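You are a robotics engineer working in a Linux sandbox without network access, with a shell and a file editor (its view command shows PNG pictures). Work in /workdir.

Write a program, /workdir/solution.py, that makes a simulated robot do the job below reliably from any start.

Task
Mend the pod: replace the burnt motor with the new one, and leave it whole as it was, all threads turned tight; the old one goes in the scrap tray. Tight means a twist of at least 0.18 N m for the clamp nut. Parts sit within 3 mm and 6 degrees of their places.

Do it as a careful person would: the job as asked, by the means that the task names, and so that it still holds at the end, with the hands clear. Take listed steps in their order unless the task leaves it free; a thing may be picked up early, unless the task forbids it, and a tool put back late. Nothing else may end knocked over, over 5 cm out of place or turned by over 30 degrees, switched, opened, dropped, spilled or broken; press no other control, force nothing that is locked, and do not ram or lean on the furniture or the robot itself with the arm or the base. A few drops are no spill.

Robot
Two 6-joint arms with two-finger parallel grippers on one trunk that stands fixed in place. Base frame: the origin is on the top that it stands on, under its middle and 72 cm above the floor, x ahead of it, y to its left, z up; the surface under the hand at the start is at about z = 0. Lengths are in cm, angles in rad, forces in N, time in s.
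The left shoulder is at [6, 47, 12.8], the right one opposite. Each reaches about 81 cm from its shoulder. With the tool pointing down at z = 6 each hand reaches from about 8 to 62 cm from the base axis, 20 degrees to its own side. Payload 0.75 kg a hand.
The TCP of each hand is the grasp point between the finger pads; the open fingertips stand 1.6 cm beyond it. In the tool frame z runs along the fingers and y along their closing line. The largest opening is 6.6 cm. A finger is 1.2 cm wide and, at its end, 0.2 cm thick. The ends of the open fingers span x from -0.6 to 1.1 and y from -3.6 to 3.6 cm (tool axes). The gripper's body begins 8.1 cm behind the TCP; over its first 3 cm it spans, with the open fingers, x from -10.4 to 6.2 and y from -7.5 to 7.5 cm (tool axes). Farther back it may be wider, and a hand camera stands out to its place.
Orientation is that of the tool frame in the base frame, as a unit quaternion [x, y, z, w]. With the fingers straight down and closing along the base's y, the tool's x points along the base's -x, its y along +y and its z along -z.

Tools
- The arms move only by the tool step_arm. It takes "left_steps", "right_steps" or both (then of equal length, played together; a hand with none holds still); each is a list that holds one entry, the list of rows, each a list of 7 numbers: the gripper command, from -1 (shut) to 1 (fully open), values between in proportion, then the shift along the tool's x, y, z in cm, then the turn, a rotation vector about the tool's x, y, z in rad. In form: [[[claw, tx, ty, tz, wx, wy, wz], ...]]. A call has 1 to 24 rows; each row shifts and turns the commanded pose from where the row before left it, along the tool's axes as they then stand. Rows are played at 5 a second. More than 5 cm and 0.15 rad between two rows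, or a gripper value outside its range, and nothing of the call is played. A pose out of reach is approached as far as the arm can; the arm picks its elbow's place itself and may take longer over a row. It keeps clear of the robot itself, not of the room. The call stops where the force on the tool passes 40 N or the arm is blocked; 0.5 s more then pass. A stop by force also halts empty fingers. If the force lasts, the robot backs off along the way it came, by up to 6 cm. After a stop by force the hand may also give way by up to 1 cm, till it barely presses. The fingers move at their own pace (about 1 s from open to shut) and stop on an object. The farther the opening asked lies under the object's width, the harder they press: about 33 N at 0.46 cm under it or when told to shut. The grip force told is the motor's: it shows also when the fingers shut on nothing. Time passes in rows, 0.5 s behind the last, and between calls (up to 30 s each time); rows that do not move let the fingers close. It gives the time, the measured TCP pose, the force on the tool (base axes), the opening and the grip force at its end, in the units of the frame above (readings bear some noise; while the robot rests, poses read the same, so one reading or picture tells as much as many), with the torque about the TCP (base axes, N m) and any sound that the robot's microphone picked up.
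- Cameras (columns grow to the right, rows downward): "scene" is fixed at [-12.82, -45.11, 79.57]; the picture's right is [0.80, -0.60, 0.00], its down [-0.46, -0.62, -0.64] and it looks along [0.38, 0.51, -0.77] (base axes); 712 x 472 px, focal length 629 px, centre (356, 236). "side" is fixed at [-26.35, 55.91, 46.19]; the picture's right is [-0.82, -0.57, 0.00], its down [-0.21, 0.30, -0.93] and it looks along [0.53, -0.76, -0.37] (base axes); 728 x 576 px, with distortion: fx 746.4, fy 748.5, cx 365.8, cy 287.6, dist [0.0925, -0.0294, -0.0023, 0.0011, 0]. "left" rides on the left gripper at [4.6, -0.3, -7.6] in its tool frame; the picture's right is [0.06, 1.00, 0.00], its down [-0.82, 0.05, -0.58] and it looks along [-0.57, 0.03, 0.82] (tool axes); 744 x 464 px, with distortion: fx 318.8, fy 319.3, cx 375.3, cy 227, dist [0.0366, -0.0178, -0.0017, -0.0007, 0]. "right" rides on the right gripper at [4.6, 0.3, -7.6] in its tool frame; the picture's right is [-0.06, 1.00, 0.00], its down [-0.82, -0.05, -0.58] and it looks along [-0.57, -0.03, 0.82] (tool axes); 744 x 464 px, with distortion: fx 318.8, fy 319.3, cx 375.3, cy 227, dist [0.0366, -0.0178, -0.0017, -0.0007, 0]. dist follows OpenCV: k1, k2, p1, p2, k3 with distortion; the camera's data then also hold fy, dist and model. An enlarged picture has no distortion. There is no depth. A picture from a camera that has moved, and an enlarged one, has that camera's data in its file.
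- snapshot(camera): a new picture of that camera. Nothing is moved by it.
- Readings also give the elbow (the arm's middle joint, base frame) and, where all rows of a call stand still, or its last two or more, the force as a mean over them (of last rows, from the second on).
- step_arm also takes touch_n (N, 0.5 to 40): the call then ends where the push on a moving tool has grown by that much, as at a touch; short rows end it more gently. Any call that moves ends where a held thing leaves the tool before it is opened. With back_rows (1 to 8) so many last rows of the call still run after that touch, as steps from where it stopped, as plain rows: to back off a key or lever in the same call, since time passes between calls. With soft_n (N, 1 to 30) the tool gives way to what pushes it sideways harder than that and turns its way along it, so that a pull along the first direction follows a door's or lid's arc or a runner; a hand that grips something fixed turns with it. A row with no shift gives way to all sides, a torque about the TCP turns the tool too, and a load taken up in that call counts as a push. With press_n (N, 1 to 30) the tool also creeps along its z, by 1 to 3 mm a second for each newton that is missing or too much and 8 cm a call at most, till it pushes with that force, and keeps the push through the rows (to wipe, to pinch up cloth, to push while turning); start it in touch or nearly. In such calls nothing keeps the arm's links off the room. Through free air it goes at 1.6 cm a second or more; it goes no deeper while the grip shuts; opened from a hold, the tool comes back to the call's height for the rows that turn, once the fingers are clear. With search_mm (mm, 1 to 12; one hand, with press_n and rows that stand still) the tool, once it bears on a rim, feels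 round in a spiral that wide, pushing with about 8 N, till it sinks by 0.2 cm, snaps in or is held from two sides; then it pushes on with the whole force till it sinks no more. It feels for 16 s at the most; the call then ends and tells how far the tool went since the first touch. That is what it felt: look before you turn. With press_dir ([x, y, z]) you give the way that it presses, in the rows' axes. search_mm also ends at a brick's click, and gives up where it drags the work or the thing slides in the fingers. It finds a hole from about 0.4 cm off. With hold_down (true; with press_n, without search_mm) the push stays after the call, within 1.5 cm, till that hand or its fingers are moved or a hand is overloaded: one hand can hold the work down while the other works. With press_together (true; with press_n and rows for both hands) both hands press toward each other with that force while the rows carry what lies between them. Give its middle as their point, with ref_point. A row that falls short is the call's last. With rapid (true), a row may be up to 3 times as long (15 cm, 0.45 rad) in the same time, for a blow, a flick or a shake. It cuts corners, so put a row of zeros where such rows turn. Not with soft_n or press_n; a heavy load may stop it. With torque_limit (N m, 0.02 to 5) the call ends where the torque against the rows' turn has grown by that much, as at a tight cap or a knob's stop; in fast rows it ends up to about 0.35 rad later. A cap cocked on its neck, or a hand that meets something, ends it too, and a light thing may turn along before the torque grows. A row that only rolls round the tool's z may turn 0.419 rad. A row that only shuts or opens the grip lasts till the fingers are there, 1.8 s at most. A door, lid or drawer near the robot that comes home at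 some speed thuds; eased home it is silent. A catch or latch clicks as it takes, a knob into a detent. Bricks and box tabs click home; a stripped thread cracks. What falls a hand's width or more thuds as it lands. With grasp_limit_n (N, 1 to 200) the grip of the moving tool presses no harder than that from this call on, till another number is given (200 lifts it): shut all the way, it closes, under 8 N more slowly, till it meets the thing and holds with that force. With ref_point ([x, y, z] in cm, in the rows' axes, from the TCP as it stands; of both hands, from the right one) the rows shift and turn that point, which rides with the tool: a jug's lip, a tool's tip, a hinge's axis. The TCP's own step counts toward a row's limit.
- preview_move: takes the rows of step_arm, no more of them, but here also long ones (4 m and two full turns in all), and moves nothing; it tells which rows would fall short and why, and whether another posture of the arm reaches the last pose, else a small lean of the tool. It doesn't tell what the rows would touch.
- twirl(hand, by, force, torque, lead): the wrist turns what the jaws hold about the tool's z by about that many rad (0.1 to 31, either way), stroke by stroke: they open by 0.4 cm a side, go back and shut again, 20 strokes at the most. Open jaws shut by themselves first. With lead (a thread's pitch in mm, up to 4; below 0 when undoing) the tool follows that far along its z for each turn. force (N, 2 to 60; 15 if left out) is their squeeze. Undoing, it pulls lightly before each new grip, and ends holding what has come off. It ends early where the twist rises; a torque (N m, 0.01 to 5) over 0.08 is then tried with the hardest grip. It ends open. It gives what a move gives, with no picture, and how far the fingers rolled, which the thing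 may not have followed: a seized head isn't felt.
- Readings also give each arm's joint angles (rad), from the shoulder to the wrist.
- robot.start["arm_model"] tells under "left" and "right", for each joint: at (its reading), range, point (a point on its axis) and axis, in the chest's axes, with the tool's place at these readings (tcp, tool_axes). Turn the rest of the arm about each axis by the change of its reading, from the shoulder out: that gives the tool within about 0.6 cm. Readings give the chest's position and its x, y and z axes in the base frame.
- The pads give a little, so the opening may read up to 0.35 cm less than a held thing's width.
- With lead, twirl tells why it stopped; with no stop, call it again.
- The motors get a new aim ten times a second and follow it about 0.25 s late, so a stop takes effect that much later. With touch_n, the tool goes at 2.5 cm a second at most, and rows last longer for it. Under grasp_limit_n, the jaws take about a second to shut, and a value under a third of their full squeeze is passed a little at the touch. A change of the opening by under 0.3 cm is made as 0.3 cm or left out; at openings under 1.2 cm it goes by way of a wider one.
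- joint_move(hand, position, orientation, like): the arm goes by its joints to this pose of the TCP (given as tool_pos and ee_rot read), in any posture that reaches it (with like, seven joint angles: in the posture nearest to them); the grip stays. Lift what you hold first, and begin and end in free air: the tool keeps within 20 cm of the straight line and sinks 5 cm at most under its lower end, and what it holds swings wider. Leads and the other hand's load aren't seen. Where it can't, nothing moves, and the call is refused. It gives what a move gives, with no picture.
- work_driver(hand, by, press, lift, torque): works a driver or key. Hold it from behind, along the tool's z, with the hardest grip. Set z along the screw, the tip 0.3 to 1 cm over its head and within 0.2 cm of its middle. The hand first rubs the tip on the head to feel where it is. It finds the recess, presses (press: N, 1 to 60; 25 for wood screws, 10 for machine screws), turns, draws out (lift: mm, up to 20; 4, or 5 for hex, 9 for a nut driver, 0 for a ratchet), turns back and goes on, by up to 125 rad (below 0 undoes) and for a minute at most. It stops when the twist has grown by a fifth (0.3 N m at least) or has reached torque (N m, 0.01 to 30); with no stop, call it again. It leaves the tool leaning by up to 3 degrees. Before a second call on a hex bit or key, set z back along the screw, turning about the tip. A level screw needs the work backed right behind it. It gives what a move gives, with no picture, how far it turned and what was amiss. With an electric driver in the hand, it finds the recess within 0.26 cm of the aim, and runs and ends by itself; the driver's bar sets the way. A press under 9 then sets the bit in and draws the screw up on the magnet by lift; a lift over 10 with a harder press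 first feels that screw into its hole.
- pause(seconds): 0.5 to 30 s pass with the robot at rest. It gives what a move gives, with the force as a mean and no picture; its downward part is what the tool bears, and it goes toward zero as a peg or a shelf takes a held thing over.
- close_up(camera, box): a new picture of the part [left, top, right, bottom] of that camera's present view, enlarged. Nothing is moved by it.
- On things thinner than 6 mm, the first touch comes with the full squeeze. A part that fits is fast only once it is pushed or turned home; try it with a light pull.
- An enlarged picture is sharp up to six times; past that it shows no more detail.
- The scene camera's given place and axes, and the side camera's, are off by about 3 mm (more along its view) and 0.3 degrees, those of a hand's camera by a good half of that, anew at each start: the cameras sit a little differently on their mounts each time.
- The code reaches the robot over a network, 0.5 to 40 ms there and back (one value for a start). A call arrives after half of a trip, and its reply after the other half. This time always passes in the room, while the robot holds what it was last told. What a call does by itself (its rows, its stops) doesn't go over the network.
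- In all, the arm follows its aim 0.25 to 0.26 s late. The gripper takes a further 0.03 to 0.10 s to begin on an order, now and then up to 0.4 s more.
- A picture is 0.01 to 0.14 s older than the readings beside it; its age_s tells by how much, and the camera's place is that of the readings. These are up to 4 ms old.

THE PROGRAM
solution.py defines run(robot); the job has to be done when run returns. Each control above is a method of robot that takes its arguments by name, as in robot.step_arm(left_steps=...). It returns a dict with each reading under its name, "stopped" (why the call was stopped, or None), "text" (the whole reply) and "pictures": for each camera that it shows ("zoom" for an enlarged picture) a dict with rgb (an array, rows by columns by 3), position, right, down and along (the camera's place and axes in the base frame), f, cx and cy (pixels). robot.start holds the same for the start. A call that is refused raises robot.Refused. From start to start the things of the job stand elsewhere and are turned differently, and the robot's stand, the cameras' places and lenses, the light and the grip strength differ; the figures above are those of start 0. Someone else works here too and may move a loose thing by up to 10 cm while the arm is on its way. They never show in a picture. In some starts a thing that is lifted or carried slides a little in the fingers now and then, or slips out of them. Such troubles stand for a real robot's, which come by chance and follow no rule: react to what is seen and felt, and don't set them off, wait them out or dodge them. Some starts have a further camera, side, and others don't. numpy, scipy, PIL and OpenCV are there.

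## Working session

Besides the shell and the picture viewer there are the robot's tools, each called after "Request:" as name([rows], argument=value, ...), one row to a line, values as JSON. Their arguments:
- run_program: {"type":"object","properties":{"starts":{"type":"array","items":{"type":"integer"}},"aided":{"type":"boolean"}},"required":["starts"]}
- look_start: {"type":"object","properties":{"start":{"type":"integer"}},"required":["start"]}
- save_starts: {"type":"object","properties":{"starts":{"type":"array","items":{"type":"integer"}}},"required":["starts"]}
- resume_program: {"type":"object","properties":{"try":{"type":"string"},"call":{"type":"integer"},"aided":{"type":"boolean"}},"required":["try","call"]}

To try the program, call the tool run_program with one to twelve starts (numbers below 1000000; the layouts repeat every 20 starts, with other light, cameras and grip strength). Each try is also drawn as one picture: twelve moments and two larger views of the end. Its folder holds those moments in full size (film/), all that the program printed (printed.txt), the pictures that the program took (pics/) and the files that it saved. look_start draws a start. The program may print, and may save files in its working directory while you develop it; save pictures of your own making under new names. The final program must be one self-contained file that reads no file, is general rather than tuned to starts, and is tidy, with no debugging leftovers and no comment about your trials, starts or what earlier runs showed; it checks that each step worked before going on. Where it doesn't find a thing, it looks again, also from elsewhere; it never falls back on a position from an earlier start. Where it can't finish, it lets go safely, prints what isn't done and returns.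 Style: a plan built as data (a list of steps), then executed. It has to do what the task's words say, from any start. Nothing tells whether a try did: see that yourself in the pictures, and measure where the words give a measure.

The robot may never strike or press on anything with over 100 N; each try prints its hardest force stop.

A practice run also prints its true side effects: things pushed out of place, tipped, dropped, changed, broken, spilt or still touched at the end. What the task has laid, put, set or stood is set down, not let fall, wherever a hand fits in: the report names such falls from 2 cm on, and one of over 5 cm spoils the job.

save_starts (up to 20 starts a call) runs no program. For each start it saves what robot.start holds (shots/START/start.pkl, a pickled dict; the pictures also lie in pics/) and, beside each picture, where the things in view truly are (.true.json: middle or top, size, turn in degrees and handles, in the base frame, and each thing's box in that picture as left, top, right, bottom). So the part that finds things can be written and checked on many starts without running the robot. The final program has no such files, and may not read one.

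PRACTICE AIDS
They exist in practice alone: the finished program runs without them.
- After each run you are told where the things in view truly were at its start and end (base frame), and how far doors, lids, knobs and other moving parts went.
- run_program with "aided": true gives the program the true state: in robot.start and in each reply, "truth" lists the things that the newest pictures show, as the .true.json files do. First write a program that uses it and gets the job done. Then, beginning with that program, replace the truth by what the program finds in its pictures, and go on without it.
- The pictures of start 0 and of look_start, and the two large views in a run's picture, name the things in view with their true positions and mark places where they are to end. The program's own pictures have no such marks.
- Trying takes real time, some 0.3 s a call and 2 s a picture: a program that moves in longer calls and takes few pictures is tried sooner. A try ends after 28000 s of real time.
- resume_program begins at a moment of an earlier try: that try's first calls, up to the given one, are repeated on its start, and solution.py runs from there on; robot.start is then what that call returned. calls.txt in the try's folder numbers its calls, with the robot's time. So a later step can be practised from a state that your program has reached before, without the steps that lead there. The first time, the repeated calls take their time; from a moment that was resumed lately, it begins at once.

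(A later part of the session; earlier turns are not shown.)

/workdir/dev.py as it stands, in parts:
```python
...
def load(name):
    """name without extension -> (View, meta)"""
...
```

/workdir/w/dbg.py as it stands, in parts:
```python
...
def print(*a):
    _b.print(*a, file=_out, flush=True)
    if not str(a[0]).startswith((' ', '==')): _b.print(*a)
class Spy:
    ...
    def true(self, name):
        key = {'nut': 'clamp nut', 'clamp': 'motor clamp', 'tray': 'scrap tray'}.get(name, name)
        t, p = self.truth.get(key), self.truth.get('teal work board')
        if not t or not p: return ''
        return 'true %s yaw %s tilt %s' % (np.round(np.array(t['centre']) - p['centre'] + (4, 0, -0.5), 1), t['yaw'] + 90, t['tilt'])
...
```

```bash
cd /workdir && sed -n 1,420p src/f_job.py
```

```text
# ---------------------------------------------------------------- the job

WIDTHS = {"nut": 2.54, "clamp": 2.0, "burnt motor": 2.8, "new motor": 2.8}
# Heights over its seat at which a part is looked at and lined up on its way down.
STAGES = {"nut": (1.9, 1.15), "clamp": (2.5, 1.75), "new motor": (2.7, 1.4)}
TCP = np.zeros(3)
WRIST = pose((0, 0, -20))
THREAD = 0.6
STROKE = 2.9
SQUEEZE = 30
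SEATED = (0.1, 0.1, 0.3, 0.02, 0.02, 0.03)
HELD = (0.25, 0.25, 0.25, 0.1, 0.1, 0.1)


def grips(name):
    """The ways to hold a part: a cost, and the tool's pose in the part's frame."""
    if name == "nut":
        return [(0, flat(0, 0, 0.75 + FINGERTIPS[2], spin) @ DOWN) for spin in np.radians(range(0, 360, 45))]
    if name == "clamp":
        return [(spin / 100, flat(0, 0, 0.78, np.radians(spin)) @ DOWN @ pose(-FINGERTIPS)) for spin in (0, 180)]
    return [(abs(lean) / 40 + abs(along + 0.6) / 3 + (spin < 0) / 2,
             flat(0, along, 1.1, np.radians(spin)) @ pose(turn=(0, np.radians(lean), 0)) @ DOWN @ pose((0, 0, 0.5) - FINGERTIPS))
            for spin in (90, -90) for lean in range(-30, 31, 10) for along in (-1.35, -1.0, -0.6)]


class Job:
    def __init__(self, robot):
        self.robot, self.bench = robot, Bench()
        self.places = self.bench.places
        self.arms = [Arm(robot, side) for side in ("left", "right")]
        self.fixed_cameras = [camera for camera in ("scene", "side") if camera in robot.start["pictures"]]
        self.busy = list(self.arms)

    # ---- seeing

    def fixed_views(self):
        for camera in self.fixed_cameras:
            view = View(self.robot.snapshot(camera=camera)["pictures"][camera])
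            self.bench.note_board(view)
            yield view

    def locate(self, name):
        """Finds a thing that has no known place."""
        for view in self.fixed_views():
            fit = self.bench.spot(view, name)
            print('   spot', name, '%.2f/%d' % (fit.share, fit.count), fit.where[:3, 3], np.degrees(yaw_of(fit.where)))  #dbg
            if fit.share > 0.5 and fit.count > 15:
                self.places[name] = flat(*fit.where[:2, 3], MAT_HEIGHT, yaw_of(fit.where))
                return
        raise Trouble(f"the {name} wasn't found")

    def look(self, arm):
        """Takes a picture by a hand's camera. Where the pod shows, it tells where the hand truly is."""
        view, pod = arm.picture(), self.places["pod"]
        if arm.held:
            self.places[arm.held] = arm.pose @ arm.load
        tries = [([pod], 12, 1)]
        if norm(arm.pose[:2, 3] - pod[:2, 3]) < 9:
            tries.append(([pod @ flat(0, 0, z, yaw) for z in (-0.7, 0, 0.7) for yaw in (-0.07, 0, 0.07)], 48, 3))
        for guesses, reach, tried in tries:
            fit = match(view, POD, guesses, (0.7, 0.7, 0.7, 0.03, 0.03, 0.03), self.bench.bodies("pod"), reach, tried)
            if fit.share > 0.6 and fit.count > 110:
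                arm.correct(pod @ inv(fit.where) @ arm.pose)
                view.pose, view.anchored = arm.pose @ arm.mount, True
                break
        self.robot.keep(pose=view.pose, mount=arm.mount, opening=arm.opening, places=dict(self.places), held=arm.held)  #dbg
        print('   look p%d %s %.2f/%d' % (self.robot.pic, arm.side[0], fit.share, fit.count), 'tcp', (inv(pod) @ arm.pose)[:3, 3], 'yaw %.0f' % np.degrees(yaw_of(arm.pose @ DOWN)), 'err', arm.error[:3], np.degrees(arm.error[3:]), 'w', arm.opening)  #dbg
        return view

    def sight(self, arm, name, guess, slack):
        """Looks for a thing near a guessed pose, from close by; tells whether it is there and notes just where."""
        view = self.look(arm)
        guess = arm.pose @ arm.load if guess is None else guess
        fit = match(view, SHAPES[name], [guess], slack, self.bench.bodies(name), 9 if slack is SEATED else 36, 3)
        self.robot.keep(part=(name, fit.where), guess=guess, slack=slack)  #dbg
        print('   sight', name, '%.2f/%d' % (fit.share, fit.count), 'moved', fit.where[:3, 3] - guess[:3, 3], np.degrees(turn_of(fit.where @ inv(guess))), 'in pod', (inv(self.places['pod']) @ fit.where)[:3, 3], np.degrees(turn_of(inv(self.places['pod']) @ fit.where)), '|', self.robot.true(name))  #dbg
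        if fit.share < (0.6 if name == "clamp" else 0.45) or fit.count < 25:
            return False
        self.places[name] = fit.where
        return True

    def expect(self, arm, name, guess, slack):
        if not self.sight(arm, name, guess, slack):
            del self.places[name]
            raise Trouble(f"the {name} isn't seen where it should be")
        return self.places[name]

    def sight_load(self, arm):
        """Sees how a part sits in the fingers, where it may have slid; gives its pose."""
        if self.sight(arm, arm.held, None, HELD):
            arm.load = inv(arm.pose) @ self.places[arm.held]
        return arm.pose @ arm.load

    # ---- moving

    def travel(self, arm, goal):
        """Goes to the lowest clear pose over a goal, and on the way no higher than the things there ask."""
        for other in self.busy[:]:
            if other is not arm:
                self.park(other)
        self.busy = [arm]
        things, outfit, room = self.bench.obstacles(arm.held), arm.outfit(), 1.2 if arm.held else 2.0
        self.rise(arm)
        way = arm.way(raised(goal, clear_height(things, outfit, goal, room)), 1.5)
        levels = np.array([where[2, 3] for where in way])
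        needed = levels + [clear_height(things, outfit, where, room) for where in way]
        needed = np.minimum(np.maximum.accumulate(needed), np.maximum.accumulate(needed[::-1])[::-1])
        arm.follow([raised(where, lift) for where, lift in zip(way, needed - levels)])
        print('   travel off', arm.off(way[-1]))  #dbg

    def rise(self, arm):
        """Goes straight up till the hand and what it holds are clear of everything."""
        things, outfit, start = self.bench.obstacles(arm.held), arm.outfit(), arm.pose
        tight, height = (clear_height(things, outfit, start, room) for room in (0.45, 1.2 if arm.held else 2.0))
        if tight > 0 and not arm.glide(raised(start, min(tight, 1.5)), push=14):
            raise Trouble(f"the {arm.side} hand is held down")
        if arm.off(raised(start, height))[2] < -0.4:
            arm.move(raised(start, height), 0.3)
        if height > 0.4: print('   rise', round(height, 2), arm.off(raised(start, height)), arm.reading('contact_force'))  #dbg

    def park(self, arm):
        self.rise(arm)
        arm.move(raised(arm.pose, max(0, 14 - arm.pose[2, 3])), 3.0)
        arm.move(flat(26, np.sign(arm.shoulder[1]) * 30, 24) @ DOWN, 3.0)
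        self.busy.remove(arm)

    def meet_pod(self, arm):
        """An arm's first errand: it learns how its camera sits and how far off its readings are."""
        if not arm.calibrated:
            pod = self.places["pod"]
            outward = (pod[:2, 3] - arm.shoulder[:2]) / arm.distance(pod)
            point = arm.shoulder[:2] + outward * min(arm.distance(pod) - 3, 50)
            self.travel(arm, flat(*point, MAT_HEIGHT + 11, np.arctan2(*outward[::-1])) @ DOWN)
            self.look(arm)
            arm.calibrate()
            self.look(arm)

    # ---- handling parts

    def choose_grip(self, name, *ends):
        """An arm and a grip for a part that serve at both ends of its way, or None."""
        things, hand, options = self.bench.obstacles(name), Cluster([(fingers(WIDTHS[name] + 0.8) + PALM, np.eye(4))]), []
        for cost, grip in grips(name):
            room = min(things.clearance(hand, end @ grip) for end in ends)
            for arm in self.arms:
                reach = max(arm.distance(end @ grip @ WRIST) for end in ends)
                if room > 0.15 and reach < 60:
                    cost_here = cost - 3 * min(room, 0.3) + max(reach - 48, 0) / 8 + (arm not in self.busy) / 3
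                    options.append((cost_here + norm(gap(arm.pose, ends[0] @ grip)[3:]) / 20, arm, grip))
        for _, arm, grip in sorted(options, key=lambda option: option[0]):
            if all(arm.reaches(end @ grip) for end in ends):
                return arm, grip
        return None

    def take(self, arm, name, grip):
        print('  take', name, arm.side)  #dbg
        self.meet_pod(arm)
        seated = self.is_seated(name)
        arm.grip(WIDTHS[name] + 0.8)
        self.travel(arm, self.places[name] @ grip)
        entry = clear_height(Cluster([(SHAPES[name], self.places[name])]), arm.outfit(), self.places[name] @ grip, 0.6)
        for height in (entry + 1, entry):
            if seated and name == "burnt motor":
                self.look(arm)
            else:
                self.expect(arm, name, self.rested(self.places[name]), SEATED if seated else LYING if tilt_of(self.places[name]) < 0.1 else HELD)
            goal = self.rested(self.places[name]) @ grip
            arm.settle(raised(goal, height), 0.07, 0.3)
        if not arm.glide(goal):
            raise Trouble(f"the fingers don't get down beside the {name}")
        arm.settle(goal, 0.08, 0.2)
        print('   settled', arm.off(goal))  #dbg
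        arm.grip(0, SQUEEZE)
        if abs(arm.opening - WIDTHS[name] + 0.1) > 0.3:
            raise Trouble(f"the fingers didn't get hold of the {name}")
        arm.held, arm.load = name, inv(arm.pose) @ self.places[name]

    @staticmethod
    def rested(where):
        return levelled(where) if tilt_of(where) < 0.1 else where

    def let_go(self, arm):
        name, arm.held = arm.held, None
        self.places[name] = arm.pose @ arm.load
        arm.grip(WIDTHS[name] + 0.8)

    def set_down(self, arm, goal):
        name = arm.held
        self.travel(arm, goal @ inv(arm.load))
        self.sight_load(arm)
        arm.settle(raised(goal, 1) @ inv(arm.load), 0.25, 0.4)
        arm.glide(raised(goal, -1.5) @ inv(arm.load), arm.load[:3, 3])
        self.let_go(arm)
        self.expect(arm, name, levelled(self.places[name]), LYING)

    def lower_into_seat(self, arm, seat):
        """Lines a part up over its seat and lowers it; where it lands on a rim, it is lined up anew."""
        name = arm.held
        self.travel(arm, self.nearest(seat, arm) @ inv(arm.load))
        self.sight_load(arm)
        for height in STAGES[name]:
            for _ in range(3):
                arm.settle(raised(self.nearest(seat, arm), height) @ inv(arm.load), 0.04, 0.2, arm.load[:3, 3])
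                if norm(self.sight_load(arm)[:2, 3] - seat[:2, 3]) < 0.06:
                    break
        for attempt in range(5):
            arm.glide(raised(self.nearest(seat, arm), -0.8) @ inv(arm.load), arm.load[:3, 3], 9)
            off = self.sight_load(arm)[:3, 3] - seat[:3, 3]
            if off[2] < (0.5 if name == "new motor" and attempt > 1 else 0.15):
                return
            print('   blocked', off)  #dbg
            beyond = pose(np.r_[-0.3 * off[:2], off[2] + 0.2]) @ self.nearest(seat, arm)
            arm.settle(beyond @ inv(arm.load), 0.04, 0.15, arm.load[:3, 3])
        raise Trouble(f"the {name} doesn't go down into its place")

    def nearest(self, seat, arm):
        return flat(*seat[:3, 3], yaw_of(arm.pose @ arm.load)) if arm.held == "nut" else seat

    def seat(self, name):
        return self.places["pod"] @ SEATS[name]

    def is_seated(self, name):
        return norm(self.places[name][:3, 3] - self.seat(name)[:3, 3]) < 0.2 and tilt_of(self.places[name]) < 0.08

    def fetch(self, name, goal):
        """Takes a part with a hand that can bring it to the goal; where no hand can, it goes by way of the mat."""
        for arm in self.arms:
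            if arm.held == name:
                return arm
        if not self.choose_grip(name, self.places[name], goal):
            spot = self.aside(name, goal)
            self.set_down(self.fetch(name, spot), spot)
        choice = self.choose_grip(name, self.places[name], goal)
        if not choice:
            raise Trouble(f"no hand can bring the {name} there")
        self.take(choice[0], name, choice[1])
        return choice[0]

    def aside(self, name, *bound):
        """A free spot on the mat that a part can be brought to, and from there to where it is bound."""
        ends = [self.places[name], *bound]
        for spot in self.bench.free_spots(name, [end[:3, 3] for end in ends]):
            if all(self.choose_grip(name, end, spot) for end in ends):
                return spot
        raise Trouble(f"there is no room for the {name}")

    def recover(self):
        """After a trouble: frees the empty hand and finds what is missing."""
        for arm in self.busy:
            if arm.held and arm.opening < 1.0:
                print('   SLIP', arm.held, (inv(self.places['pod']) @ arm.pose @ arm.load)[:3, 3])  #dbg
                del self.places[arm.held]
                arm.held = None
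            if not arm.held:
                arm.grip(max(arm.opening + 0.8, 3.4))
                self.rise(arm)
        for name in SHAPES:
            if name not in self.places:
                self.locate(name)

    # ---- the nut

    def nut_height(self):
        return self.places["nut"][2, 3] - self.seat("nut")[2, 3]

    def nut_on_stud(self):
        return norm(self.places["nut"][:2, 3] - self.seat("nut")[:2, 3]) < 0.3 and self.nut_height() < THREAD + 0.3

    def over_stud(self, arm):
        """The tool's pose for turning the nut: the fingertips have to pass over the clamp's hump."""
        height = max(1.12, self.nut_height() + 0.85) + FINGERTIPS[2]
        return raised(flat(*self.seat("nut")[:3, 3], yaw_of(arm.pose @ DOWN)), height) @ DOWN

    def go_to_stud(self):
        arm = min(self.arms, key=lambda arm: arm.distance(self.seat("nut")))
        if norm(arm.off(self.over_stud(arm), TCP)) > 0.6:
            self.meet_pod(arm)
            arm.grip(WIDTHS["nut"] + 0.9)
            self.travel(arm, self.over_stud(arm))
            self.look(arm)
            arm.settle(raised(self.over_stud(arm), 0.9), 0.07, 0.3, TCP)
        return arm

    def regrip(self, arm, roll, force):
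        """Lets go of the nut, turns the wrist to this angle, sees how high the nut stands and takes hold again."""
        arm.held = None
        arm.grip(WIDTHS["nut"] + 0.9)
        if arm.off(self.over_stud(arm), TCP)[2] < -0.12:
            arm.settle(self.over_stud(arm), 0.1, 0.1, TCP)
        if arm.roll(roll, torque_limit=0.15):
            raise Trouble("the open fingers met something by the nut")
        self.expect(arm, "nut", raised(self.seat("nut"), self.nut_height()), SEATED)
        arm.settle(self.over_stud(arm), 0.09, 0.1, TCP)
        arm.grip(0, force)
        if abs(arm.opening - WIDTHS["nut"] + 0.1) > 0.3:
            raise Trouble("the fingers didn't get hold of the nut")

    def lifts_off(self, arm):
        """Lifts the nut by a few millimetres; tells whether it comes without the pod, which only stands in its blocks."""
        start, error = arm.pose, arm.error
        arm.grip(0, SQUEEZE)
        self.places["nut"] = raised(self.seat("nut"), THREAD)
        arm.held, arm.load = "nut", inv(start) @ self.places["nut"]
        arm.glide(raised(start, 0.55), TCP, 7)
        if self.look(arm).anchored and self.sight_load(arm)[2, 3] > self.seat("nut")[2, 3] + THREAD + 0.25:
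            return True
        arm.error, arm.held, self.places["nut"] = error, None, raised(self.seat("nut"), THREAD)
        arm.glide(start, TCP)
        return False

    # ---- the steps

    def survey(self):
        for name in ("pod", "tray", "new motor"):
            self.locate(name)
            for part in ("nut", "clamp", "burnt motor"):
                self.places[part] = self.seat(part)

    def unscrew(self, name):
        if not self.nut_on_stud():
            return
        arm, high = self.go_to_stud(), 0
        for stroke in range(14):
            self.regrip(arm, STROKE, 200 if self.nut_height() < 0.15 else 20)
            high += self.nut_height() > THREAD - 0.17
            if arm.roll(-STROKE, torque_limit=0.9):
                raise Trouble("the nut doesn't turn")
            print('   stroke', arm.off(self.over_stud(arm), np.zeros(3)), arm.reading('contact_force'), arm.reading('wrist_torque'), arm.opening)  #dbg
            if high >= 2 and self.lifts_off(arm):
                self.rise(arm)
                arm.roll(0)
                self.sight_load(arm)
                return
        raise Trouble("the nut doesn't come off")

    def put_aside(self, name):
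        if self.places[name][2, 3] > MAT_HEIGHT + 0.4 or tilt_of(self.places[name]) > 0.1:
            spot = self.aside(name)
            self.set_down(self.fetch(name, spot), spot)

    def scrap(self, name):
        goal = flat(*self.places["tray"][:2, 3], MAT_HEIGHT + 0.4, yaw_of(self.places[name]))
        self.set_down(self.fetch(name, goal), goal)

    def fit(self, name):
        if not self.is_seated(name):
            arm = self.fetch(name, self.seat(name))
            self.lower_into_seat(arm, self.seat(name) @ pose((0, -0.03 * (name == "clamp"), 0)))
            self.let_go(arm)
            self.expect(arm, name, self.seat(name), SEATED)
        if not self.is_seated(name):
            raise Trouble(f"the {name} doesn't sit in its place")

    def screw_on(self, name):
        if not self.nut_on_stud():
            top = raised(self.seat(name), THREAD - 0.05)
            arm = self.fetch(name, flat(*top[:3, 3], yaw_of(self.places[name])))
            self.travel(arm, self.nearest(top, arm) @ inv(arm.load))
            arm.roll(-STROKE)
            self.lower_into_seat(arm, top)
            arm.roll(STROKE, torque_limit=0.15)
        arm = self.go_to_stud()
        for stroke in range(10):
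            self.regrip(arm, -STROKE, 12)
            stopped = arm.roll(STROKE, torque_limit=0.12)
            print('   stroke', stopped, arm.joints[5], arm.off(self.over_stud(arm), np.zeros(3)), arm.reading('contact_force'), arm.reading('wrist_torque'), arm.opening)  #dbg
            if stopped and self.nut_height() < 0.2:
                return
        raise Trouble("the nut doesn't run down")

    def tighten(self, name):
        arm = self.go_to_stud()
        self.regrip(arm, -1.0, 200)
        for _ in range(24):
            arm.roll(arm.aim[5] + 0.02)
            print('   tight', arm.joints[5], round(arm.aim[5], 3), arm.reading('contact_force'), arm.reading('wrist_torque'), arm.opening, self.robot.true(name))  #dbg
            if arm.reading("wrist_torque")[2] < -0.4:
                break
        arm.roll(arm.joints[5])
        arm.grip(WIDTHS[name] + 0.9)
        self.sight(arm, name, self.seat(name), SEATED)

    def withdraw(self):
        for arm in self.busy[:]:
            self.park(arm)


PLAN = [
    ("find the pod, the tray and the new motor", Job.survey),
    ("unscrew the clamp nut", Job.unscrew, "nut"),
    ("put the clamp nut aside", Job.put_aside, "nut"),
    ("take the clamp off", Job.put_aside, "clamp"),
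    ("lay the burnt motor in the scrap tray", Job.scrap, "burnt motor"),
    ("fit the new motor", Job.fit, "new motor"),
    ("fit the clamp", Job.fit, "clamp"),
    ("screw the clamp nut on", Job.screw_on, "nut"),
    ("tighten the clamp nut", Job.tighten, "nut"),
    ("take the hands away", Job.withdraw),
]


def run(robot):
    robot = Spy(robot)  #dbg
    job = Job(robot)
    first = robot.resume(job)  #dbg
    for number, (title, step, *things) in enumerate(PLAN):
        if number < first: continue  #dbg
        robot.checkpoint(job, number, title)  #dbg
        for attempt in range(4):
            try:
                if attempt:
                    job.recover()
                step(job, *things)
                break
            except Trouble as trouble:
                print(f"Trouble: {title}: {trouble}")
        else:
            print(f"Not done: {title}")
            return
```

```bash
cd /workdir && cat w/dbg.py w/x2.py w/log.sh; cat w/crop.py w/show.py; cat w/c2.py; cat dev.py; ls w runs | head -150
```

```text
# ---- development logging
import pickle as _pickle, time as _time, os as _os
np.set_printoptions(precision=2, suppress=True, linewidth=250)
RESUME = None
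import builtins as _b
_out = open('log.txt', 'w')
def print(*a):
    _b.print(*a, file=_out, flush=True)
    if not str(a[0]).startswith((' ', '==')): _b.print(*a)
class Spy:
    def __init__(self, robot):
        self._r = robot; self.Refused = robot.Refused; self.n = 0; self.pic = None; self.start = robot.start; self.state = None
        if RESUME:
            self.state = _pickle.load(open('/workdir/runs/%s/state%d.pkl' % RESUME, 'rb')); self.start = self.state['start']; self.n = self.state['n']
        self.truth = {}; self.note(robot.start); self.last = robot.start
        self.log = open('calls.log', 'w'); self.t0 = _time.time()
    def note(self, r):
        for t in r.get('truth') or []:
            if 'centre' in t: self.truth[t['name']] = t
    def true(self, name):
        key = {'nut': 'clamp nut', 'clamp': 'motor clamp', 'tray': 'scrap tray'}.get(name, name)
        t, p = self.truth.get(key), self.truth.get('teal work board')
        if not t or not p: return ''
        return 'true %s yaw %s tilt %s' % (np.round(np.array(t['centre']) - p['centre'] + (4, 0, -0.5), 1), t['yaw'] + 90, t['tilt'])
    def __getattr__(self, name):
        f = getattr(self._r, name)
        def call(**kw):
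            r = f(**kw); self.n += 1
            short = {k: (v if not k.endswith('_steps') else '%d rows g%.2f sum %s' % (len(v[0]), v[0][-1][0], np.round(np.sum(v[0], 0)[1:], 3))) for k, v in kw.items()}
            side = kw.get('hand') or ('left' if 'left_steps' in kw else 'right')
            line = '%d %s %s' % (self.n, name, short)
            if 'time_s' in r:
                self.last = r
                extra = [l for l in r['text'].split('\n') if not l.startswith(('left_', 'right_', 'chest', 'time_s', 'left joints', 'right joints'))]
                line += '\n      t%.1f p%s F%s T%s w%s g%s q%s stop=%s %s' % (r['time_s'], r[side + '_tool_pos'], r[side + '_contact_force'], r[side + '_wrist_torque'], r[side + '_grip_width'], r[side + '_grip_force'], r[side + '_joint angles'], r['stopped'], extra)
                extra = [l for l in extra if 'changed by as much' not in l and 'stops so far' not in l and 'head pan' not in l]
                if extra: print('  [%d %s] %s' % (self.n, name, extra))
            if r.get('pictures'):
                self.pic = self.n
                for c, p in r['pictures'].items():
                    cv2.imwrite('p%04d.png' % self.n, p['rgb'][:, :, ::-1])
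                    _pickle.dump(dict(pic={k: v for k, v in p.items() if k != 'rgb'}, cam=kw.get('camera'), truth=r.get('truth')), open('p%04d.pkl' % self.n, 'wb'))
            self.note(r)
            self.log.write(line + '\n'); self.log.flush()
            return r
        return call
    def keep(self, **data):
        name = 'p%04d.pkl' % self.pic
        d = _pickle.load(open(name, 'rb')); d.update(data); _pickle.dump(d, open(name, 'wb'))
    def checkpoint(self, job, number, title):
        print('== step %d %s (call %d, %.0f s, real %.0f s)' % (number, title, self.n, self.last.get('time_s', 0), _time.time() - self.t0))
        plain = lambda o, *skip: {k: v for k, v in vars(o).items() if k not in skip}
        start = dict(self.start, pictures={k: None for k in self.start['pictures']})
        _pickle.dump(dict(n=self.n, start=start, arms=[dict(plain(a, 'robot', 'reply'), reply={k: v for k, v in a.reply.items() if k != 'pictures'}) for a in job.arms], bench=plain(job.bench),
                          job=plain(job, 'robot', 'bench', 'places', 'arms', 'busy'), busy=[a.side for a in job.busy]), open('state%d.pkl' % number, 'wb'))
    def resume(self, job):
        if not self.state: return 0
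        for a, d in zip(job.arms, self.state['arms']): vars(a).update(d)
        vars(job.bench).update(self.state['bench']); job.places = job.bench.places; vars(job).update(self.state['job'])
        job.busy = [a for a in job.arms if a.side in self.state['busy']]
        return RESUME[1]
KEYS = {'nut': 'clamp nut', 'clamp': 'motor clamp', 'tray': 'scrap tray', 'pod': 'motor clamp'}
HALF = {'nut': 0.75, 'clamp': 0.7, 'tray': 1.2, 'pod': 4.3}
_locate = Job.locate
def locate(self, name):
    if name == 'pod':
        return _locate(self, name)
    first = len(self.busy) == 2
    if not first:
        arm = self.busy[0]
        self.look(arm)
        arm.grip(6.6); arm.move(raised(arm.pose, 5), 1.0); self.look(arm)
        self.withdraw()
    for v in self.fixed_views(): pass
    t = self.robot.truth.get(KEYS.get(name, name))
    print('   LOCATE', name, self.robot.true(name), 'p%d' % self.robot.pic)
    if t is None: raise SystemError('unseen')
    if not first:
        v = View(self.robot.start['pictures']['scene'])
        c = v.pixels(place(inv(v.pose), t['centre']))
        if v.holds(c, 10): self.robot.close_up(camera='scene', box=[int(x) for x in (max(c[0] - 90, 0), max(c[1] - 60, 0), min(c[0] + 90, 712), min(c[1] + 60, 472))])
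    if t['tilt'] > 5 and not (name == 'nut' and t['tilt'] > 175): raise SystemError('tilted')
    self.places[name] = flat(*t['centre'][:2], t['centre'][2] - HALF.get(name, 1.1), np.radians(t['yaw'] + 90))
Job.locate = locate
#!/bin/bash
# log.sh run from_step to_step : compact log
d=$(ls -d /workdir/runs/$1* | head -1); f=$d/log.txt; [ -f $f ] || f=$d/printed.txt
awk -v a=$2 -v b=$3 '/^== step/{on=($3>=a && $3<=b)} on' $f | grep -v -e 'glide off' -e 'stops so far' -e 'travel off' -e ' rise ' -e settled -e "head pan" | sed -e 's/  */ /g' -e 's/\[ /[/g' -e 's/ \]/]/g' -e 's/ err .*\] w / w /' -e 's/moved .* in pod/pod/' | cut -c1-${4:-170}
exec(open('/workdir/dev.py').read())
import sys
ims=[]
for a in sys.argv[1:]:
    run,n=a.split(':'); run=glob.glob('runs/%s*'%run)[0]
    v,d=load('%s/p%04d'%(run,int(n))); b=Bench(); b.places=dict(d['places']); name,w=d['part']; b.places[name]=w
    bodies=[(g,inv(d['pose'])@w) for g,w in b.bodies()]+[(fingers(d['opening']),inv(d['mount']))]
    S=2.5; k=1+list(b.places).index(name)
    im=draw(v,bodies,S,only=[k]); c=v.pixels(place(inv(d['pose'])@w,[0,0,1]))*S
    im=cv2.getRectSubPix(im,(620,560),(float(c[0]),float(c[1]))); cv2.putText(im,a,(10,30),0,1,(0,255,255),2); ims.append(im)
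tile(ims,3)
exec(open('/workdir/dev.py').read())
import sys
run=sys.argv[1]; ims=[]
for n in sys.argv[2:]:
    v,d=load('runs/%s/p%04d'%(run,int(n))); b=Bench()
    if 'pose' not in d: ims.append(v.raw[:,:,::-1].copy()); continue
    b.places=dict(d['places'])
    if 'part' in d: b.places[d['part'][0]]=d['part'][1]
    bodies=[(g,inv(d['pose'])@w) for g,w in b.bodies()]+[(fingers(d['opening']),inv(d['mount']))]
    im=draw(v,bodies,1.25); cv2.putText(im,n,(10,30),0,1,(0,255,255),2); ims.append(im)
tile(ims,2 if len(ims)>1 else 1)
exec(open('/workdir/dev.py').read())
import sys,time
ims=[]
for s in map(int,sys.argv[2:]):
    cam=sys.argv[1]
    if not os.path.exists('shots/%d/pics/000_%s.png'%(s,cam)): continue
    v,_=load('shots/%d/pics/000_%s'%(s,cam)); b=Bench(); b.note_board(v)
    tr={t['name']:t for t in json.load(open('shots/%d/pics/000_scene.true.json'%s))['things'] if 'centre' in t}
    pod=np.array(tr['motor clamp']['centre'])*[1,1,0]+[0,0,2]
    true={'pod':pod,'tray':pod+[-.5,19.5,0],'new motor':pod+[-3.8,-18.5,0]}
    line='%2d board x %.0f..%.0f y %.0f..%.0f'%(s,*(b.board[:,0].min()-pod[0],b.board[:,0].max()-pod[0],b.board[:,1].min()-pod[1],b.board[:,1].max()-pod[1]))
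    for n in true:
        t=time.time(); f=b.spot(v,n)
        line+=' | %s %.2f/%d d %s yaw %.0f t%.1f'%(n[:4],f.share,f.count,np.round(f.where[:3,3]-true[n],1),np.degrees(yaw_of(f.where)),time.time()-t)
        if f.share>0.4: b.places[n]=f.where
    print(line,flush=True)
    ims.append(draw(v,[(g,inv(v.pose)@w) for g,w in b.bodies()],1))
tile(ims,3,scale=0.8)
import glob, pickle, json, os
for _f in sorted(glob.glob('/workdir/src/[a-e]_*.py')):
    exec(compile(open(_f).read(), _f, 'exec'))
np.set_printoptions(precision=3, suppress=True, linewidth=170)
def load(name):
    """name without extension -> (View, meta)"""
    rgb = cv2.imread(name + '.png')[:, :, ::-1].copy()
    if os.path.exists(name + '.pkl'):
        d = pickle.load(open(name + '.pkl', 'rb')); pic = dict(d['pic'])
    else:
        d = {}; pic = json.load(open(name + '.json'))
    pic['rgb'] = rgb
    v = View(pic); v.raw = rgb
    return v, d
def tool_of(r, h):
    return pose(r[h + '_tool_pos'], Rotation.from_quat(r[h + '_ee_rot']).as_rotvec())
def draw(view, bodies, scale=1, img=None, unit=1.0, only=None):
    im = cv2.resize(view.raw[:, :, ::-1], None, fx=scale, fy=scale, interpolation=cv2.INTER_CUBIC) if img is None else img
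    for i, (s, w) in enumerate(bodies):
        if only is not None and i not in only: continue
        o = Outline(view, s, w, bodies[:i] + bodies[i + 1:], 4.0 * unit)
        if not len(o.points): continue
        px = view.pixels(place(w, o.points))
        off, c = o.edges(view, px, round(3 * unit))
        for p, ok in zip(px, (np.abs(off) < 1.5 * unit) & (c > 0.2)):
            cv2.circle(im, tuple(np.round(((p + 0.5) * scale - 0.5) * 8).astype(int).tolist()), 8, (0, 255, 0) if ok else (255, 0, 255), -1, cv2.LINE_AA, 3)
    return im
def tile(ims, cols, name='w/t.png', scale=1.0):
    h = max(i.shape[0] for i in ims); w = max(i.shape[1] for i in ims)
    ims = [cv2.copyMakeBorder(i, 0, h - i.shape[0], 0, w - i.shape[1], 0) for i in ims]
    while len(ims) % cols: ims.append(ims[0] * 0)
    im = np.vstack([np.hstack(ims[r:r + cols]) for r in range(0, len(ims), cols)])
    cv2.imwrite('/workdir/' + name, cv2.resize(im, None, fx=scale, fy=scale, interpolation=cv2.INTER_AREA) if scale != 1 else im)
def wire(view, bodies, scale=1, img=None, col=(0, 255, 255)):
    im = cv2.resize(view.raw[:, :, ::-1], None, fx=scale, fy=scale, interpolation=cv2.INTER_CUBIC) if img is None else img
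    for solids, w in bodies:
        for s in solids:
            P = place(w, s.points)
            if P[:, 2].min() < 1: continue
            px = (view.pixels(P) + 0.5) * scale - 0.5
            cv2.polylines(im, [np.round(cv2.convexHull(px.astype(np.float32)) * 8).astype(np.int32)], True, col, 1, cv2.LINE_AA, 3)
    return im
runs:
002_start0
003_start0
004_start0
005_start0
006_start0
007_start0
008_start0
009_start0
010_start0
011_start0
012_start0
013_start0
014_start0
014_start1
015_start0
016_start0
017_start0
018_start0
019_start0
020_start0
021_start0
021_start2
022_start0
022_start5
023_start1
023_start11
023_start14
023_start17
023_start24
023_start3
023_start5
023_start6

w:
a_fit.pkl
all.png
an2.py
an3.py
an4.py
an5.py
an6.py
an7.py
arm0.pkl
arm1.pkl
ba.py
c1.py
c2.py
c3.py
c_vision_v1.py
crop.py
dbg.py
e10.py
e11.py
e12.py
e2.py
e3.py
e4.py
e5.py
e6.py
e7.py
e8.py
e9.py
ev.py
ex_common.py
fing.pkl
fing2.pkl
log.sh
m0.py
m1.py
m1b.py
m2.py
m3.py
m4.py
m5.py
m6.py
show.py
t.png
t.py
t1.py
tri.py
x1.py
x2.py
```

View /workdir/start0/pics/000_scene.png

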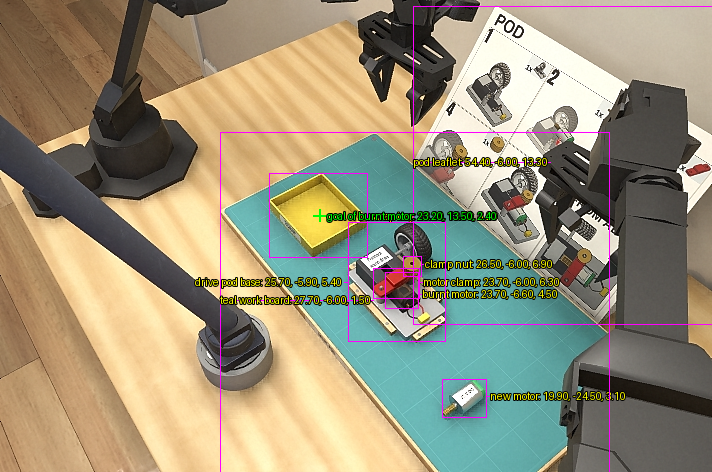

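```bash
cd /workdir && grep -H -e LOCATE -e Trouble -e SLIP runs/02[1-3]*/log.txt runs/02[1-3]*/printed.txt 2>/dev/null | cut -c1-200; python3 - <<'E'
import json
for t in json.load(open('/workdir/shots/0/pics/000_scene.true.json'))['things']: print(t)
E
w/log.sh 023_start17 2 4 200
```

```text
runs/021_start0/printed.txt:   LOCATE tray true [-0.5 19.5  1.2] yaw 0.0 tilt 0 p3
runs/021_start0/printed.txt:   LOCATE new motor true [ -3.8 -18.5   1.1] yaw 90.0 tilt 0 p5
runs/021_start0/printed.txt:Trouble: screw the clamp nut on: the nut isn't seen where it should be
runs/021_start0/printed.txt:   LOCATE nut true [2.8 0.1 5.4] yaw 202.0 tilt 0 p412
runs/021_start0/printed.txt:Trouble: screw the clamp nut on: the right hand is held down
runs/021_start0/printed.txt:Trouble: screw the clamp nut on: the nut doesn't go down into its place
runs/021_start0/printed.txt:Trouble: screw the clamp nut on: the nut doesn't go down into its place
runs/021_start2/printed.txt:   LOCATE tray true [-0.5 19.5  1.2] yaw 0.0 tilt 0 p3
runs/021_start2/printed.txt:   LOCATE new motor true [ -3.8 -18.5   1.1] yaw 90.0 tilt 0 p5
runs/021_start2/printed.txt:Trouble: screw the clamp nut on: the right hand met something
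runs/021_start2/printed.txt:Trouble: screw the clamp nut on: the right hand is held down
runs/021_start2/printed.txt:Trouble: screw the clamp nut on: the nut isn't seen where it should be
runs/021_start2/printed.txt:   LOCATE nut true [ 2.3 -0.1  6.4] yaw -78.0 tilt 0 p548
runs/021_start2/printed.txt:Trouble: screw the clamp nut on: the nut isn't seen where it should be
runs/022_start0/printed.txt:   LOCATE tray true [-0.5 19.5  1.2] yaw 0.0 tilt 0 p3
runs/022_start0/printed.txt:   LOCATE new motor true [ -3.8 -18.5   1.1] yaw 90.0 tilt 0 p5
runs/022_start0/printed.txt:Trouble: tighten the clamp nut: the nut isn't seen where it should be
runs/022_start0/printed.txt:   LOCATE nut true [2.9 0.  4.9] yaw 165.0 tilt 0 p512
runs/022_start5/printed.txt:   LOCATE tray true [-0.5 19.5  1.2] yaw 0.0 tilt 0 p3
runs/022_start5/printed.txt:   LOCATE new motor true [ -3.8 -18.5   1.1] yaw 90.0 tilt 0 p5
runs/022_start5/printed.txt:Trouble: unscrew the clamp nut: the left hand can't reach [32.   3.4  8.9]
runs/022_start5/printed.txt:Trouble: unscrew the clamp nut: the left hand can't reach [31.5  3.2  9.5]
runs/022_start5/printed.txt:Trouble: unscrew the clamp nut: the left hand can't reach [31.5  3.2  8.7]
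runs/022_start5/printed.txt:Trouble: unscrew the clamp nut: the left hand can't reach [31.5  3.2  8.7]
runs/023_start1/printed.txt:   LOCATE tray true [-0.5 19.5  1.2] yaw 0.0 tilt 0 p3
runs/023_start1/printed.txt:   LOCATE new motor true [ -3.8 -18.5   1.1] yaw 90.0 tilt 0 p5
runs/023_start11/printed.txt:   LOCATE tray true [-0.5 19.5  1.2] yaw 0.0 tilt 0 p3
runs/023_start11/printed.txt:   LOCATE new motor true [ -3.8 -18.5   1.1] yaw 90.0 tilt 0 p5
runs/023_start11/printed.txt:Trouble: screw the clamp nut on: the right hand is held down
runs/023_start14/printed.txt:   LOCATE tray true [-0.5 19.5  1.2] yaw 0.0 tilt 0 p3
runs/023_start14/printed.txt:   LOCATE new motor true [ -3.8 -18.5   1.1] yaw 90.0 tilt 0 p5
runs/023_start14/printed.txt:Trouble: fit the new motor: the new motor isn't seen where it should be
runs/023_start14/printed.txt:   LOCATE new motor true [ -7.6 -22.3   1.1] yaw 87.0 tilt 0 p232
runs/023_start14/printed.txt:Trouble: fit the new motor: the new motor doesn't sit in its place
runs/023_start14/printed.txt:Trouble: screw the clamp nut on: the right hand is held down
runs/023_start14/printed.txt:Trouble: screw the clamp nut on: the right hand is held down
runs/023_start14/printed.txt:Trouble: screw the clamp nut on: the right hand is held down
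runs/023_start14/printed.txt:Trouble: screw the clamp nut on: the right hand met something
runs/023_start17/printed.txt:   LOCATE tray true [-0.5 19.5  1.2] yaw 0.0 tilt 0 p3
runs/023_start17/printed.txt:   LOCATE new motor true [ -3.8 -18.5   1.1] yaw 90.0 tilt 0 p5
runs/023_start17/printed.txt:Trouble: lay the burnt motor in the scrap tray: the right hand can't reach [48.2  2.5 14. ]
runs/023_start17/printed.txt:Trouble: lay the burnt motor in the scrap tray: the right hand can't reach [48.2  2.5 14. ]
runs/023_start17/printed.txt:Trouble: lay the burnt motor in the scrap tray: the right hand can't reach [48.2  2.5 14. ]
runs/023_start17/printed.txt:Trouble: lay the burnt motor in the scrap tray: the right hand can't reach [48.3  2.5 14. ]
runs/023_start24/printed.txt:   LOCATE tray true [-0.5 19.5  1.2] yaw 0.0 tilt 0 p3
runs/023_start24/printed.txt:   LOCATE new motor true [ -3.8 -18.5   1.1] yaw 90.0 tilt 0 p5
runs/023_start3/printed.txt:   LOCATE tray true [-0.5 19.5  1.2] yaw 0.0 tilt 0 p3
runs/023_start3/printed.txt:   LOCATE new motor true [ -3.8 -18.5   1.1] yaw 90.0 tilt 0 p5
runs/023_start3/printed.txt:Trouble: fit the clamp: the clamp isn't seen where it should be
runs/023_start3/printed.txt:   LOCATE clamp true [  5.2 -15.9   0.7] yaw 5.0 tilt 0 p298
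runs/023_start5/printed.txt:   LOCATE tray true [-0.5 19.5  1.2] yaw 0.0 tilt 0 p3
runs/023_start5/printed.txt:   LOCATE new motor true [ -3.8 -18.5   1.1] yaw 90.0 tilt 0 p5
runs/023_start5/printed.txt:Trouble: fit the clamp: the clamp isn't seen where it should be
runs/023_start5/printed.txt:   LOCATE clamp true [  1.5 -14.9   0.7] yaw 2.0 tilt 0 p328
runs/023_start5/printed.txt:Trouble: fit the clamp: there is no room for the clamp
runs/023_start5/printed.txt:Trouble: fit the clamp: there is no room for the clamp
runs/023_start5/printed.txt:Trouble: fit the clamp: there is no room for the clamp
runs/023_start6/printed.txt:   LOCATE tray true [-0.5 19.5  1.2] yaw 0.0 tilt 0 p3
runs/023_start6/printed.txt:   LOCATE new motor true [ -3.8 -18.5   1.1] yaw 90.0 tilt 0 p5
{'name': 'new motor', 'centre': [19.9, -24.5, 3.1], 'size': [6.6, 2.8, 2.2], 'yaw': 0.0, 'tilt': 0, 'foot_top_z': [2.0, 4.2], 'box': [442, 379, 486, 417]}
{'name': 'motor clamp', 'centre': [23.7, -6.0, 6.3], 'size': [2.0, 7.4, 1.4], 'yaw': -90.0, 'tilt': 0, 'foot_top_z': [5.6, 7.0], 'box': [373, 268, 419, 298]}
{'name': 'clamp nut', 'centre': [26.5, -6.0, 6.9], 'size': [2.6, 2.6, 1.5], 'yaw': -90.0, 'tilt': 0, 'foot_top_z': [6.2, 7.7], 'box': [403, 256, 421, 276]}
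{'name': 'burnt motor', 'centre': [23.7, -6.6, 4.5], 'size': [6.6, 2.8, 2.2], 'yaw': -90.0, 'tilt': 0, 'foot_top_z': [3.4, 5.6], 'box': [385, 272, 418, 308]}
{'name': 'scrap tray', 'top': [23.2, 13.5, 2.4], 'size': [11.8, 9.8], 'yaw': -90.0}
{'name': 'scrap tray', 'centre': [23.2, 13.5, 3.2], 'size': [12.6, 10.6, 2.4], 'yaw': -90.0, 'tilt': 0, 'foot_top_z': [2.0, 4.4], 'box': [269, 173, 367, 257]}
{'name': 'drive pod base', 'centre': [25.7, -5.9, 5.4], 'size': [14.3, 11.6, 6.7], 'yaw': -90.0, 'tilt': 0, 'foot_top_z': [2.0, 8.7], 'box': [348, 222, 445, 341]}
{'name': 'teal work board', 'centre': [27.7, -6.0, 1.5], 'size': [62.0, 33.0, 3.0], 'yaw': -90.0, 'tilt': 0, 'foot_top_z': [0.0, 3.0], 'box': [220, 132, 609, 472]}
{'name': 'pod leaflet', 'centre': [54.4, -6.0, 13.3], 'size': [42.0, 19.3, 26.5], 'yaw': -90.0, 'tilt': 0, 'foot_top_z': [0.0, 26.5], 'box': [413, 6, 712, 324]}
== step 2 put the clamp nut aside (call 123, 186 s, real 99 s)
 look p125 r 0.90/54 tcp [10.9 -3.85 3.72] yaw 54 w 2.46
 sight nut 0.94/66 pod [10.92 -3.88 0.93] [1.39 1.07 -166.45] | true [10.9 -3.9 1.8] yaw -68.0 tilt 1
 look p134 r 0.89/39 tcp [10.82 -4.01 2.38] yaw 54 w 3.35
 sight nut 0.95/80 pod [10.88 -3.92 -0.06] [1.21 0.6 -167.4] | true [10.8 -4. 0.8] yaw -68.0 tilt 0
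== step 3 take the clamp off (call 134, 197 s, real 107 s)
 take clamp right
 look p143 r 0.94/292 tcp [0.4 0.01 8.83] yaw -0 w 2.77
 sight clamp 0.98/115 pod [0.02 -0.01 3.6] [-0.18 -0.08 0.04] | true [0. -0.1 4.3] yaw 0.0 tilt 0
 look p145 r 0.93/285 tcp [0.38 -0.06 7.92] yaw 0 w 2.77
 sight clamp 0.99/125 pod [0.01 -0.02 3.59] [-0.3 -0.05 -0.02] | true [0. -0.1 4.3] yaw 0.0 tilt 0
 look p166 r 0.00/0 tcp [10.28 -9.92 3.55] yaw -0 w 1.91
 sight clamp 0.94/144 pod [9.9 -9.9 1.41] [0.63 0.58 -0.23] | true [9.9 -9.9 2.1] yaw 0.0 tilt 1
 look p177 r 0.00/0 tcp [10.22 -10.06 1.96] yaw 0 w 2.81
 sight clamp 0.96/173 pod [9.86 -10.03 -0.] [-0.1 -0.16 0.35] | true [9.8 -10. 0.7] yaw 1.0 tilt 0
== step 4 lay the burnt motor in the scrap tray (call 177, 246 s, real 129 s)
 take burnt motor right
 look p186 r 0.92/326 tcp [-0.09 -2.45 8.24] yaw -89 w 3.63
 look p188 r 0.84/271 tcp [0.01 -2.49 5.54] yaw -90 w 3.63
 look p208 r 0.00/0 tcp [13.79 3.54 2.87] yaw -90 w 2.69
 sight burnt motor 0.72/158 pod [13.75 5.49 0.97] [1.04 0.74 0.04] | true [13.7 5.4 2.1] yaw 0.0 tilt 1
 look p219 r 0.00/0 tcp [14.08 3.34 1.5] yaw -90 w 3.59
 sight burnt motor 0.74/175 pod [14.19 5.43 -0.04] [-0.8 -0.02 0.32] | true [14.1 5.4 1.1] yaw 1.0 tilt 0
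 take burnt motor left
Trouble: lay the burnt motor in the scrap tray: the right hand can't reach [48.2 2.5 14.]
 take burnt motor left
Trouble: lay the burnt motor in the scrap tray: the right hand can't reach [48.2 2.5 14.]
 take burnt motor left
Trouble: lay the burnt motor in the scrap tray: the right hand can't reach [48.2 2.5 14.]
 take burnt motor left
Trouble: lay the burnt motor in the scrap tray: the right hand can't reach [48.3 2.5 14.]
Not done: lay the burnt motor in the scrap tray
```

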